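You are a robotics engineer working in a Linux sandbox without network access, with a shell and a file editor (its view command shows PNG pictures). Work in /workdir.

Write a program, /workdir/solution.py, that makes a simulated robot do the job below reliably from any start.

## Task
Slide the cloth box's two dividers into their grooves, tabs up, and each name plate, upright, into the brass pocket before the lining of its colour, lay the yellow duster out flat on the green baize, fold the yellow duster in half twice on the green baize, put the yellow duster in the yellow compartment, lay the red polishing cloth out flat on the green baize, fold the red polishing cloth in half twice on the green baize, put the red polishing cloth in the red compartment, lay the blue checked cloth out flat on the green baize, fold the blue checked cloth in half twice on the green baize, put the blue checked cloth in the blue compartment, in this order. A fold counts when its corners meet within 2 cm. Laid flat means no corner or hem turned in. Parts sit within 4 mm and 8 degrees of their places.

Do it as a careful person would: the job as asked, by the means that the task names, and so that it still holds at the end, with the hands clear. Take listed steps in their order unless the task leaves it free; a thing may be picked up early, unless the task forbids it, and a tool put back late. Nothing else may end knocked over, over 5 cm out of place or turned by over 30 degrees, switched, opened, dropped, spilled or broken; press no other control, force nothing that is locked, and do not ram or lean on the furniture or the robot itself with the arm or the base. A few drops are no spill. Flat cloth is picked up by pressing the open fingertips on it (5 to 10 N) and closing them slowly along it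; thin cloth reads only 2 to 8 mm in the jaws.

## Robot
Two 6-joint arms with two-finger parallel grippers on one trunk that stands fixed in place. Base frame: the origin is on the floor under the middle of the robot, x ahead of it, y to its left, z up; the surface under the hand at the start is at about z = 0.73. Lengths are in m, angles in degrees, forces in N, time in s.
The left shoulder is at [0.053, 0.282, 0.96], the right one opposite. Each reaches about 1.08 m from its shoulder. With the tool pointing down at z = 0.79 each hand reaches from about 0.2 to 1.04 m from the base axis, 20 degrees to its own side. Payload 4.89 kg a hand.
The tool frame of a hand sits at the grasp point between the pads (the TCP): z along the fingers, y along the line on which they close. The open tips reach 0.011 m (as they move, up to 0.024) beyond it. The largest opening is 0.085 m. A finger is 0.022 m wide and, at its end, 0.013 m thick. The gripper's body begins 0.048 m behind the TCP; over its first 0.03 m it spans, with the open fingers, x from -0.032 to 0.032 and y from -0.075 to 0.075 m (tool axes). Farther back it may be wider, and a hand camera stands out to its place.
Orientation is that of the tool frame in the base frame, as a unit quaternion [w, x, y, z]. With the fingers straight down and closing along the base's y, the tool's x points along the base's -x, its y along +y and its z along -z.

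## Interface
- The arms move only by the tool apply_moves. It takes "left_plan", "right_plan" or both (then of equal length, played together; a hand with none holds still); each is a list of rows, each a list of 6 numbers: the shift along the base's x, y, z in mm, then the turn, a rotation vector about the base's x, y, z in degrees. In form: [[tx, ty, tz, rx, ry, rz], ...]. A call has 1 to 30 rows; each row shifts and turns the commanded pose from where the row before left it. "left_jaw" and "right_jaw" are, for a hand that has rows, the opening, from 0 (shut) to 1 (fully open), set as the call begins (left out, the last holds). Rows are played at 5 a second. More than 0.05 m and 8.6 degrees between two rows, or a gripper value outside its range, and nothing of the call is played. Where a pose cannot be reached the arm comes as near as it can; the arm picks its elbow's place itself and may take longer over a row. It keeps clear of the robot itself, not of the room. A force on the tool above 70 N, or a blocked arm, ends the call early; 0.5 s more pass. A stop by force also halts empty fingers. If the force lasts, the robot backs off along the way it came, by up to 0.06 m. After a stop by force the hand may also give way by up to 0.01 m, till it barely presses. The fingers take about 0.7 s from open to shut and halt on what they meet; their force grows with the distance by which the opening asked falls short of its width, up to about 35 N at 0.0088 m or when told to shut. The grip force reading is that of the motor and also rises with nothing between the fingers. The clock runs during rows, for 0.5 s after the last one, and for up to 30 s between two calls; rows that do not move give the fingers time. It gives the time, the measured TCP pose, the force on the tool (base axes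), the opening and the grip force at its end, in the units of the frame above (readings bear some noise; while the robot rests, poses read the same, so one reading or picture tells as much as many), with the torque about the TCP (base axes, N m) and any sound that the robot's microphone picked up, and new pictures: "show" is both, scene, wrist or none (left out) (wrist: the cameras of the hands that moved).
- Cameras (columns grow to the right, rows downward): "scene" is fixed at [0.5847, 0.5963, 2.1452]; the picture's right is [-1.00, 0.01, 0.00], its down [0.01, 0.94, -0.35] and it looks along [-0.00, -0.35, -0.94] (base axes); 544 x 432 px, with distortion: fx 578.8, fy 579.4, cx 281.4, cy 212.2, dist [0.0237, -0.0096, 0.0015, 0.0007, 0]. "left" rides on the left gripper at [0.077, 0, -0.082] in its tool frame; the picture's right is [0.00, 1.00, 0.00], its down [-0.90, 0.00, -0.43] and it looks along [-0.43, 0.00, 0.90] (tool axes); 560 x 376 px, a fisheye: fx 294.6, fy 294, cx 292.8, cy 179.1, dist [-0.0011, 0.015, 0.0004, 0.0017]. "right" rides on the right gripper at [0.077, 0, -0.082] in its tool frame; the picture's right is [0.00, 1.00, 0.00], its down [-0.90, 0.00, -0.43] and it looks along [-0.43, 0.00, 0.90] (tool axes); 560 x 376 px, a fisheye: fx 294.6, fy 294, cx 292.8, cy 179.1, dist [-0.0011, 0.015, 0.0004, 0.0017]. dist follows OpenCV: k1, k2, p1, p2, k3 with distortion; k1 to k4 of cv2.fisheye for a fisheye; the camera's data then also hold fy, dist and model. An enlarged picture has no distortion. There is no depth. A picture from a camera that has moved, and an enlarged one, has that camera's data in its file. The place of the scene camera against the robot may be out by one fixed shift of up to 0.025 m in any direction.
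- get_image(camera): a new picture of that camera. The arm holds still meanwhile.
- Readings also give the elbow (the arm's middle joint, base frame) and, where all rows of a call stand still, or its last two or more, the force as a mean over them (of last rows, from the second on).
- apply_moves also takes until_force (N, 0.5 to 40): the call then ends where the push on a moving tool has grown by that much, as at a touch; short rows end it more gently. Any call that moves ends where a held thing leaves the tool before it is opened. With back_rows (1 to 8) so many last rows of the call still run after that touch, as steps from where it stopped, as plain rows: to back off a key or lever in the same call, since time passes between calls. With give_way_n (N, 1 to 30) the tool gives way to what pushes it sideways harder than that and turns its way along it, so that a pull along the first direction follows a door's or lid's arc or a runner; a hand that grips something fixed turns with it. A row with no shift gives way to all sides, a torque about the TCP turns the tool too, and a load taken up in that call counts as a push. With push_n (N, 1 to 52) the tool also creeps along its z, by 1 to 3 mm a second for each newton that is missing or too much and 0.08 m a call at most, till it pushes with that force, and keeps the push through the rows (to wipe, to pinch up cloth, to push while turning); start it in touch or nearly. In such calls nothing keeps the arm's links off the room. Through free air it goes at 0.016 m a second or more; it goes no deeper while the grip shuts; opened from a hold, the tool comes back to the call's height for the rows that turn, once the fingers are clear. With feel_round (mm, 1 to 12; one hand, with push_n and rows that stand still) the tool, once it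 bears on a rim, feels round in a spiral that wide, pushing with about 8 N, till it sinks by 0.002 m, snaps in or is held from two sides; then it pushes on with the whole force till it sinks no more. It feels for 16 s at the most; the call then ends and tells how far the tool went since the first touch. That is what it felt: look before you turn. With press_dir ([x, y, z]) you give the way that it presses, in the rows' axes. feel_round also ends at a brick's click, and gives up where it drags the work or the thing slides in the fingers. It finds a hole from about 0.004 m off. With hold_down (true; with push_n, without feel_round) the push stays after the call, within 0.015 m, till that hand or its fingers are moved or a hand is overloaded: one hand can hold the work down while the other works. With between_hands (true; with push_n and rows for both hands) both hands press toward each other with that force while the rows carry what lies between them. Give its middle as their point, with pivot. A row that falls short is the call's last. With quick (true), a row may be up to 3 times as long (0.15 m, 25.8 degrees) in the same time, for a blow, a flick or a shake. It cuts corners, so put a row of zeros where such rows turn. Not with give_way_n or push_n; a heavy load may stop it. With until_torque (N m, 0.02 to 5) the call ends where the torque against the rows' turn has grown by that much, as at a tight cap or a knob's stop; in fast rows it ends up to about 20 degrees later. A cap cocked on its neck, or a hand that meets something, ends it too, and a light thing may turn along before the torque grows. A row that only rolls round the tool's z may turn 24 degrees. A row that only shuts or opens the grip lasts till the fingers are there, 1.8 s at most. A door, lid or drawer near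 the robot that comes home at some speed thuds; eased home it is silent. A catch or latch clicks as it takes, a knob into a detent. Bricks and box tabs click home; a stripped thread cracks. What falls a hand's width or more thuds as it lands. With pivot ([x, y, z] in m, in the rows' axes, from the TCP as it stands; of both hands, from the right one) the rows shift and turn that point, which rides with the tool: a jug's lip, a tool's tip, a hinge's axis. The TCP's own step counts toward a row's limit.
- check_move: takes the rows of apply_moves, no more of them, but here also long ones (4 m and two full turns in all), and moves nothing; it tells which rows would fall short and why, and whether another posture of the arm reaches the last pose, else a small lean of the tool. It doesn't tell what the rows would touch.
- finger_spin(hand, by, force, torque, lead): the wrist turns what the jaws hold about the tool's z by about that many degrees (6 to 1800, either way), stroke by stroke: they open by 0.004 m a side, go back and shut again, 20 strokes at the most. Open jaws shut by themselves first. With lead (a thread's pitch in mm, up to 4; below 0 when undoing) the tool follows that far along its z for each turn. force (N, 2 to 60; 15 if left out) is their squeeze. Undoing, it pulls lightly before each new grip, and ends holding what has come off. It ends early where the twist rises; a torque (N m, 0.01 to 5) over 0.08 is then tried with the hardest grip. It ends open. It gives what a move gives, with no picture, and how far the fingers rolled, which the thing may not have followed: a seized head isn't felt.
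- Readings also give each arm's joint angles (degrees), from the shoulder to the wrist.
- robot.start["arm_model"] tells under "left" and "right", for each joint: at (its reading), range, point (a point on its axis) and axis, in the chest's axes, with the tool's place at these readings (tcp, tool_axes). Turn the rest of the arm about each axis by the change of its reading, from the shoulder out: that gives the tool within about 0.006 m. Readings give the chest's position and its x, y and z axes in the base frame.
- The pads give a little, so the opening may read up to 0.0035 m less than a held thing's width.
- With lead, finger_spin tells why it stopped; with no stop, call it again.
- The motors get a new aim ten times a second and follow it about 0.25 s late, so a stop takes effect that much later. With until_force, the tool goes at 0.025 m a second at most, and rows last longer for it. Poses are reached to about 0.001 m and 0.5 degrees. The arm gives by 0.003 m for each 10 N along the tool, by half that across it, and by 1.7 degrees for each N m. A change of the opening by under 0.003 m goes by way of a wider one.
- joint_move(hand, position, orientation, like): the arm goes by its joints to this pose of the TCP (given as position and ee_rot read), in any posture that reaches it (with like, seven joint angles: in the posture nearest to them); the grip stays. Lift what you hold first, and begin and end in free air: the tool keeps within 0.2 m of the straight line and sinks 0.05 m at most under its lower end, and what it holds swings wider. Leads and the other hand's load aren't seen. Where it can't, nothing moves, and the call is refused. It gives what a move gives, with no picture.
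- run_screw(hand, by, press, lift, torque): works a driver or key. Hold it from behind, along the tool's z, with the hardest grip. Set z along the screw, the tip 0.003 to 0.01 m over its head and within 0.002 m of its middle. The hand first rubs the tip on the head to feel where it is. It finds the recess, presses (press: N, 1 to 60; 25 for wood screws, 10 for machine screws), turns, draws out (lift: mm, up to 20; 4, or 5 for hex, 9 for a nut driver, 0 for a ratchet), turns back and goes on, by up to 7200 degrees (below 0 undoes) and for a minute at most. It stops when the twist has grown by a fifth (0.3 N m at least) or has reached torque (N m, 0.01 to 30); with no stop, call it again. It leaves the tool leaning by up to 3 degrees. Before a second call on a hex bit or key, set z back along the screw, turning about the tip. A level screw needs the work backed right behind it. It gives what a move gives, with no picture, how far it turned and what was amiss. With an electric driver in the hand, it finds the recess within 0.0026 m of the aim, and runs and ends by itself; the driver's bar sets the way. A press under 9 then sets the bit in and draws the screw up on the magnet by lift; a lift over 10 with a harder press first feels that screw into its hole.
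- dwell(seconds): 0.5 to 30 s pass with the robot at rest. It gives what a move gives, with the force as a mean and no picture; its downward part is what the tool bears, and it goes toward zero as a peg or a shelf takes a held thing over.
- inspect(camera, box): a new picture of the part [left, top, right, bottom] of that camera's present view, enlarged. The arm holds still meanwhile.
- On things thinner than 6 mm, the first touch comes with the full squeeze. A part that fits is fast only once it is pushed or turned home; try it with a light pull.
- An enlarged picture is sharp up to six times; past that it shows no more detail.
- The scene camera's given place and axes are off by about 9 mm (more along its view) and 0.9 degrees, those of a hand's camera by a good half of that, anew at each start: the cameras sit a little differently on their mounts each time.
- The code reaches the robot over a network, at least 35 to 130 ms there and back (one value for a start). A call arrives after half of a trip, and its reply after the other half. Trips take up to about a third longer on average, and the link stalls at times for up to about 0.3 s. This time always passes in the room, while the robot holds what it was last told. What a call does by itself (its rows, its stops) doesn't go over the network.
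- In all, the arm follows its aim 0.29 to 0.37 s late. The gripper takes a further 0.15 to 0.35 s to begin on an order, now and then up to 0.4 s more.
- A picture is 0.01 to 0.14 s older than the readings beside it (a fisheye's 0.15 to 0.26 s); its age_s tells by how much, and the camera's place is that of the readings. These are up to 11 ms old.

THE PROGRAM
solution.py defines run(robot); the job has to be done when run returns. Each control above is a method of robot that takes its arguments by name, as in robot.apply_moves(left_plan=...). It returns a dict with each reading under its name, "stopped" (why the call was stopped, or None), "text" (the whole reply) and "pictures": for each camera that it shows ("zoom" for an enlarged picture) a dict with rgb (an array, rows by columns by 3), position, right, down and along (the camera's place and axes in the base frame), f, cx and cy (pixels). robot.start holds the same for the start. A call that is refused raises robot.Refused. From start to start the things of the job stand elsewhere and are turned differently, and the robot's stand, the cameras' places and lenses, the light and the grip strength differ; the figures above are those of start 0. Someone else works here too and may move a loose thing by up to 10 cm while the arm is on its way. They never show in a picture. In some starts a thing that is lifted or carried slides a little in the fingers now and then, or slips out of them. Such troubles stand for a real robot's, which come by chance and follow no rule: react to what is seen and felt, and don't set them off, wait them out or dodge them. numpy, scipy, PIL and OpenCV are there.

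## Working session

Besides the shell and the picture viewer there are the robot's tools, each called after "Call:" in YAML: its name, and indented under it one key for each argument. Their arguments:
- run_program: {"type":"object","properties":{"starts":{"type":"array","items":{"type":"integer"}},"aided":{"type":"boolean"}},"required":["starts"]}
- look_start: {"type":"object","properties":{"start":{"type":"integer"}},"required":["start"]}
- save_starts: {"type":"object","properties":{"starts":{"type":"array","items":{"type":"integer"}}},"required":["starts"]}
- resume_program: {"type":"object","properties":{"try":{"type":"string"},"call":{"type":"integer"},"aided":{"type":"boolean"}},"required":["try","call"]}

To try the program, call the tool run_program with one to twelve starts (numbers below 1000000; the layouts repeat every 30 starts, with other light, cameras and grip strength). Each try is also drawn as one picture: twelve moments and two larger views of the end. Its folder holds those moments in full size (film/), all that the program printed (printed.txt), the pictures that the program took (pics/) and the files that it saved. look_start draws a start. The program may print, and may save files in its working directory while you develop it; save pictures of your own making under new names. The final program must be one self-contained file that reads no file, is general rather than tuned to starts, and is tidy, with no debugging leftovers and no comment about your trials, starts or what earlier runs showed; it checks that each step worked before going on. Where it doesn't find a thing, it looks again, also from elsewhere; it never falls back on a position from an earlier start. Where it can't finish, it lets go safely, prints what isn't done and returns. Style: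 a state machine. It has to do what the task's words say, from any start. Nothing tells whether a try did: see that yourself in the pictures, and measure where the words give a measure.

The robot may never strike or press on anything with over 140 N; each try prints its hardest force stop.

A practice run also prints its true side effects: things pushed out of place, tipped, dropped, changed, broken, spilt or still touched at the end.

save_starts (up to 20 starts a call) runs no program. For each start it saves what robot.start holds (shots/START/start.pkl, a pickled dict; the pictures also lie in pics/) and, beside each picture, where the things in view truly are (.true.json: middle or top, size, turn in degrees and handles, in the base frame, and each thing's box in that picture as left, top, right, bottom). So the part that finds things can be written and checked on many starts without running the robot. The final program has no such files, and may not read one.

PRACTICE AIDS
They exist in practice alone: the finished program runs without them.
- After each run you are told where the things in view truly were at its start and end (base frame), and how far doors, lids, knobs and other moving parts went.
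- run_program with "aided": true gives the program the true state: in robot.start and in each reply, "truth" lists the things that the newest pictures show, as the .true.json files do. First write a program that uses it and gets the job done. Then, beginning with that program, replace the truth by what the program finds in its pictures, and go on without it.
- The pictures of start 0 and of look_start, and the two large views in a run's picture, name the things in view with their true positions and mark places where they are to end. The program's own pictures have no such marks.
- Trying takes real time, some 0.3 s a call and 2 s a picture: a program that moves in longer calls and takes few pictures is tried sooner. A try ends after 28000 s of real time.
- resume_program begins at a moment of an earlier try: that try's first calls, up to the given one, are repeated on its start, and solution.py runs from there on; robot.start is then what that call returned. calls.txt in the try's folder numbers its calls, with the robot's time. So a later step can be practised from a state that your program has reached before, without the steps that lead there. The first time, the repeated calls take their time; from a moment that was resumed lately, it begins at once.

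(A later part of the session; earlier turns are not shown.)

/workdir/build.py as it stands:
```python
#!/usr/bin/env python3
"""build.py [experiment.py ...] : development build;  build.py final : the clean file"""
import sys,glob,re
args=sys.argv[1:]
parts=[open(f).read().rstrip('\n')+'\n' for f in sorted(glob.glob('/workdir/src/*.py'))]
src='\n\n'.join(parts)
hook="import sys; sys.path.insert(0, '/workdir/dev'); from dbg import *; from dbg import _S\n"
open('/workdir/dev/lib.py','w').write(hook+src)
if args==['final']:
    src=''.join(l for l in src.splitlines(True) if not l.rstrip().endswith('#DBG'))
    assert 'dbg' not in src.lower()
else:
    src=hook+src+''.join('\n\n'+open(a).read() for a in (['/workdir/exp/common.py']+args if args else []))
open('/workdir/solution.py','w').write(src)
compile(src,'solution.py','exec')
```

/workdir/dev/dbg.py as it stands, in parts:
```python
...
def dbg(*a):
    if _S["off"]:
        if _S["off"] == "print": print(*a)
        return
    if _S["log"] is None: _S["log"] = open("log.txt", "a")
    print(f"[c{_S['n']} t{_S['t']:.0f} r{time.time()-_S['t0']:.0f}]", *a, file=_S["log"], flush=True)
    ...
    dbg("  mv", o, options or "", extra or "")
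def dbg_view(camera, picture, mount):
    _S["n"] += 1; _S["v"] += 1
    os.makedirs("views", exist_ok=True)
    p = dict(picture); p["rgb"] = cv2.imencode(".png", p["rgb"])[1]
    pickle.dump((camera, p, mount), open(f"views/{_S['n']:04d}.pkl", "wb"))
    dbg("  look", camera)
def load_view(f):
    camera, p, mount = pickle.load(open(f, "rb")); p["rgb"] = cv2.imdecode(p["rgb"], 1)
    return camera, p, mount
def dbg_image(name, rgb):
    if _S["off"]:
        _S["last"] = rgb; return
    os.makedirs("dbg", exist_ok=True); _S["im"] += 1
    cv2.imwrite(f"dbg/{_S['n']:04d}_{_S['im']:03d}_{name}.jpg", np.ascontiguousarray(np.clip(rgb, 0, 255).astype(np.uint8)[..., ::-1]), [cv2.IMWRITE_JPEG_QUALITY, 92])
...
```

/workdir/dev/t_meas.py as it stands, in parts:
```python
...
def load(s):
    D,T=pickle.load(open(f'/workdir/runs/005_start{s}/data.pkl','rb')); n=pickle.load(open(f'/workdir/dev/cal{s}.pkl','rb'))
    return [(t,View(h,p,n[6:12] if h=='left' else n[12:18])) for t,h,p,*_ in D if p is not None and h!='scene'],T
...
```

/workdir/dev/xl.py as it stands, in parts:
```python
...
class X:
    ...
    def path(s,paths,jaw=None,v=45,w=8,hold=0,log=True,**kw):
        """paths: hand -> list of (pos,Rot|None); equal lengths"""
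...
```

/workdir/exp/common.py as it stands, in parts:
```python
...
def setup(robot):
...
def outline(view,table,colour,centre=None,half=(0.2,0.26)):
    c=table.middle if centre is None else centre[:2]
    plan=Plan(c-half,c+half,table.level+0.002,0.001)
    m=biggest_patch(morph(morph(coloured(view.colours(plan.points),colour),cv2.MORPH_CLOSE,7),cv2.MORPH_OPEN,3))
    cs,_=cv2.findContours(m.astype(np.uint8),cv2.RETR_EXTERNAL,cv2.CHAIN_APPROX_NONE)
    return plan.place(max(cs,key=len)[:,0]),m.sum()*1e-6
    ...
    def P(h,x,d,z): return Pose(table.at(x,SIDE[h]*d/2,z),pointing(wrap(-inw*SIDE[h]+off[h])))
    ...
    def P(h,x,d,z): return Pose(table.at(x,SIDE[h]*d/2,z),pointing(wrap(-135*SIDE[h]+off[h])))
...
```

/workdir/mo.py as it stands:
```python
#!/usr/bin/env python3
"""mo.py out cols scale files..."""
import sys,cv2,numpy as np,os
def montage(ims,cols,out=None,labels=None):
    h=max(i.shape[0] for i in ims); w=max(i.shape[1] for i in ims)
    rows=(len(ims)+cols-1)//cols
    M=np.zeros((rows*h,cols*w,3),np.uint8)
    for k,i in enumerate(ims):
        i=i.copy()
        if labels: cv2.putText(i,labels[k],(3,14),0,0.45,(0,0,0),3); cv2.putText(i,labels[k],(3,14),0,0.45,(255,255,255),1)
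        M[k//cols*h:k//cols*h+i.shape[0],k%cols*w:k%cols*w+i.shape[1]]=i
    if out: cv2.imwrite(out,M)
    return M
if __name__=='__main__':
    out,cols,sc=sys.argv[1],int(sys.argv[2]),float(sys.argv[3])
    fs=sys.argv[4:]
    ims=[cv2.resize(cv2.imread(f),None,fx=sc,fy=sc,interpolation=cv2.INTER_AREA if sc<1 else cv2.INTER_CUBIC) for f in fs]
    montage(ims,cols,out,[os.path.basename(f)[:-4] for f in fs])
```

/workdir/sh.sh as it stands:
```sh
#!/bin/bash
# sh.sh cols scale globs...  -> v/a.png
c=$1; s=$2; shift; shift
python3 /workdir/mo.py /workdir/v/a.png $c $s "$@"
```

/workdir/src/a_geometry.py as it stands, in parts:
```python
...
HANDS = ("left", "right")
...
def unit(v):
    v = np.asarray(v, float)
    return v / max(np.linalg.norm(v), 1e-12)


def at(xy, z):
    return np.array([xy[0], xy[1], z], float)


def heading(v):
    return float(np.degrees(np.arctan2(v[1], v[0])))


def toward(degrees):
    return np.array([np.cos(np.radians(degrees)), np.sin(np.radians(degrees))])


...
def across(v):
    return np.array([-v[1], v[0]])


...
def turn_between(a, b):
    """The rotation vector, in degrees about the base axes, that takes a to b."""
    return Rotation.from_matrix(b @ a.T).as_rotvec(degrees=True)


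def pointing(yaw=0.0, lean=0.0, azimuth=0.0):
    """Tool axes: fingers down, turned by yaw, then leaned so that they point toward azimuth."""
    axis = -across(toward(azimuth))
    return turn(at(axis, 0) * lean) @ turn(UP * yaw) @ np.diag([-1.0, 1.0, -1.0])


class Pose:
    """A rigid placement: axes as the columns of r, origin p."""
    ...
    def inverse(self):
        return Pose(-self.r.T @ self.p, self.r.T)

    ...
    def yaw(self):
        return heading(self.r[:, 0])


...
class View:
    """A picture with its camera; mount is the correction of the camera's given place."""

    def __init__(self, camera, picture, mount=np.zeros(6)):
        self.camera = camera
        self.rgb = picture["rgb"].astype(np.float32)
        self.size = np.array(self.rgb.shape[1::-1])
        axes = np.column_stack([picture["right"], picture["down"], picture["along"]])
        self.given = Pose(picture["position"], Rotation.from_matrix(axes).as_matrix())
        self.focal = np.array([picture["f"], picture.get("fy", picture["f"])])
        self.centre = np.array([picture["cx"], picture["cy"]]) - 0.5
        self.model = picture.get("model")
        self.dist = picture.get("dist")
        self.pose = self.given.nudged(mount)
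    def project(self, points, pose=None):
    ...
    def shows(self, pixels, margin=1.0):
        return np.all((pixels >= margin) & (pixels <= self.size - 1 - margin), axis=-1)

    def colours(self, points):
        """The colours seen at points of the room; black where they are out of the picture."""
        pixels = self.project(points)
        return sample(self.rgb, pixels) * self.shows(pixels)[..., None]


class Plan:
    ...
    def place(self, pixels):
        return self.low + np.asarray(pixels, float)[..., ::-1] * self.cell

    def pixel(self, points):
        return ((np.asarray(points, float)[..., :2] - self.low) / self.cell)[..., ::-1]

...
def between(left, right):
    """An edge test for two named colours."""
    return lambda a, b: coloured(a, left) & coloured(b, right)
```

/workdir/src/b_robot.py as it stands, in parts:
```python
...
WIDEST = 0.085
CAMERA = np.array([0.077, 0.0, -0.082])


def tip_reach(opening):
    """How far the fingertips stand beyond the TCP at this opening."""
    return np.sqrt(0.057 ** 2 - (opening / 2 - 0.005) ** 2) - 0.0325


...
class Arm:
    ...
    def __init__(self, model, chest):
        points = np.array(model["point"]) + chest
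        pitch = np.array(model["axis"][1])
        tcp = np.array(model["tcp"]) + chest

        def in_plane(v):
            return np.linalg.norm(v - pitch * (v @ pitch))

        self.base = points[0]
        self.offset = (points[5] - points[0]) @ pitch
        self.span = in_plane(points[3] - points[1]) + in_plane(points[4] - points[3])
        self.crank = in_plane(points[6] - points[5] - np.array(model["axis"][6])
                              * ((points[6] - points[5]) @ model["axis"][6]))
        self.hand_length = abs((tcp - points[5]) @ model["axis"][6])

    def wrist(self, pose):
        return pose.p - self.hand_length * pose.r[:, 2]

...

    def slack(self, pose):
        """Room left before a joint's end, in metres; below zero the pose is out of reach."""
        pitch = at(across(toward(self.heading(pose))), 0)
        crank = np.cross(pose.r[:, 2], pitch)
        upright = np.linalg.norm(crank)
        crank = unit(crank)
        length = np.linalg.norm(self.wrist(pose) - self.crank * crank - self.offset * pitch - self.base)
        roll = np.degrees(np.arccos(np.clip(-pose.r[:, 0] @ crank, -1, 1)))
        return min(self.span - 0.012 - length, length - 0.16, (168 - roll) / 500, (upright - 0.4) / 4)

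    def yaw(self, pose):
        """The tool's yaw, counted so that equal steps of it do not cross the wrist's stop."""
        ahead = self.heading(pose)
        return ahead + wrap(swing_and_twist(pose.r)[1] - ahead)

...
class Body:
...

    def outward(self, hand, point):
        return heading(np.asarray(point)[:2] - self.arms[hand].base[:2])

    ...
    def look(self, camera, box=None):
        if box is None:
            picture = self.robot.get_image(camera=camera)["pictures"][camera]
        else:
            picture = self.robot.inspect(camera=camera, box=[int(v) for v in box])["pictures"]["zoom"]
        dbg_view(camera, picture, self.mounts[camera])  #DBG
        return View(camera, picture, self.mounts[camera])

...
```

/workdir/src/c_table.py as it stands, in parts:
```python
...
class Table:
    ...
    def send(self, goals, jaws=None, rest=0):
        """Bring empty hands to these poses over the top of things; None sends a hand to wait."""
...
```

Call:
run_program:
  starts: [0,1]
  aided: true

```text
start 0: the program ran to its end; ended at 79 s after 43 calls; force stops 0; side effects: none; picture: runs/012_start0/film.png
truly, at the start (base frame, m): cloth box middle [0.885, -0.061, 0.755], turned -91.0 degrees; divider middle [0.816, -0.378, 0.768], turned -88.0 degrees; divider middle [0.818, -0.422, 0.768], turned -88.0 degrees; red name plate middle [0.58, -0.386, 0.766], turned -109.0 degrees; yellow name plate middle [0.625, -0.402, 0.766], turned -109.0 degrees; blue name plate middle [0.535, -0.37, 0.766], turned -109.0 degrees; yellow duster middle [0.57, 0.346, 0.747]; green baize top [0.618, 0.04, 0.73], turned -90.0 degrees; yellow compartment top [0.892, -0.061, 0.736], turned -91.0 degrees; red polishing cloth middle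 [0.835, 0.399, 0.746]; red compartment top [0.897, 0.115, 0.736], turned -91.0 degrees; blue checked cloth middle [0.592, -0.246, 0.744]; blue compartment top [0.888, -0.237, 0.736], turned -91.0 degrees; plate block middle [0.58, -0.386, 0.74], turned -109.0 degrees; slotted block middle [0.817, -0.4, 0.74], turned -88.0 degrees
truly, at the end (base frame, m): cloth box middle [0.885, -0.061, 0.755], turned -91.0 degrees; divider middle [0.816, -0.378, 0.768], turned -88.0 degrees; divider middle [0.818, -0.422, 0.768], turned -88.0 degrees; red name plate middle [0.58, -0.386, 0.766], turned -109.0 degrees; yellow name plate middle [0.625, -0.402, 0.766], turned -109.0 degrees; blue name plate middle [0.535, -0.37, 0.766], turned -109.0 degrees; yellow duster middle [0.654, 0.05, 0.741]; green baize top [0.618, 0.04, 0.73], turned -90.0 degrees; yellow compartment top [0.892, -0.061, 0.736], turned -91.0 degrees; red polishing cloth middle [0.835, 0.399, 0.746]; red compartment top [0.897, 0.115, 0.736], turned -91.0 degrees; blue checked cloth middle [0.592, -0.246, 0.744]; blue compartment top [0.888, -0.237, 0.736], turned -91.0 degrees; plate block middle [0.58, -0.386, 0.74], turned -109.0 degrees; slotted block middle [0.817, -0.4, 0.74], turned -88.0 degrees

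start 1: the program ran to its end; ended at 78 s after 42 calls; force stops 0; side effects: none; picture: runs/012_start1/film.png
truly, at the start (base frame, m): cloth box middle [0.886, -0.194, 0.755], turned -89.0 degrees; divider middle [0.829, -0.519, 0.768], turned -82.0 degrees; divider middle [0.836, -0.562, 0.768], turned -82.0 degrees; red name plate middle [0.58, -0.53, 0.766], turned -99.0 degrees; yellow name plate middle [0.628, -0.538, 0.766], turned -99.0 degrees; blue name plate middle [0.533, -0.523, 0.766], turned -99.0 degrees; yellow duster middle [0.6, 0.272, 0.746]; green baize top [0.618, -0.11, 0.73], turned -90.0 degrees; yellow compartment top [0.893, -0.193, 0.736], turned -89.0 degrees; red polishing cloth middle [0.848, 0.239, 0.747]; red compartment top [0.89, -0.017, 0.736], turned -89.0 degrees; blue checked cloth middle [0.639, -0.41, 0.754]; blue compartment top [0.896, -0.369, 0.736], turned -89.0 degrees; plate block middle [0.58, -0.53, 0.74], turned -99.0 degrees
truly, at the end (base frame, m): cloth box middle [0.886, -0.194, 0.755], turned -89.0 degrees; divider middle [0.829, -0.519, 0.768], turned -82.0 degrees; divider middle [0.836, -0.562, 0.768], turned -82.0 degrees; red name plate middle [0.58, -0.53, 0.766], turned -99.0 degrees; yellow name plate middle [0.628, -0.538, 0.766], turned -99.0 degrees; blue name plate middle [0.533, -0.523, 0.766], turned -99.0 degrees; yellow duster middle [0.667, -0.139, 0.741]; green baize top [0.618, -0.11, 0.73], turned -90.0 degrees; yellow compartment top [0.893, -0.193, 0.736], turned -89.0 degrees; red polishing cloth middle [0.848, 0.239, 0.747]; red compartment top [0.89, -0.017, 0.736], turned -89.0 degrees; blue checked cloth middle [0.639, -0.41, 0.754]; blue compartment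 top [0.896, -0.369, 0.736], turned -89.0 degrees; plate block middle [0.58, -0.53, 0.74], turned -99.0 degrees; slotted block middle [0.832, -0.541, 0.74], turned -82.0 degrees
```

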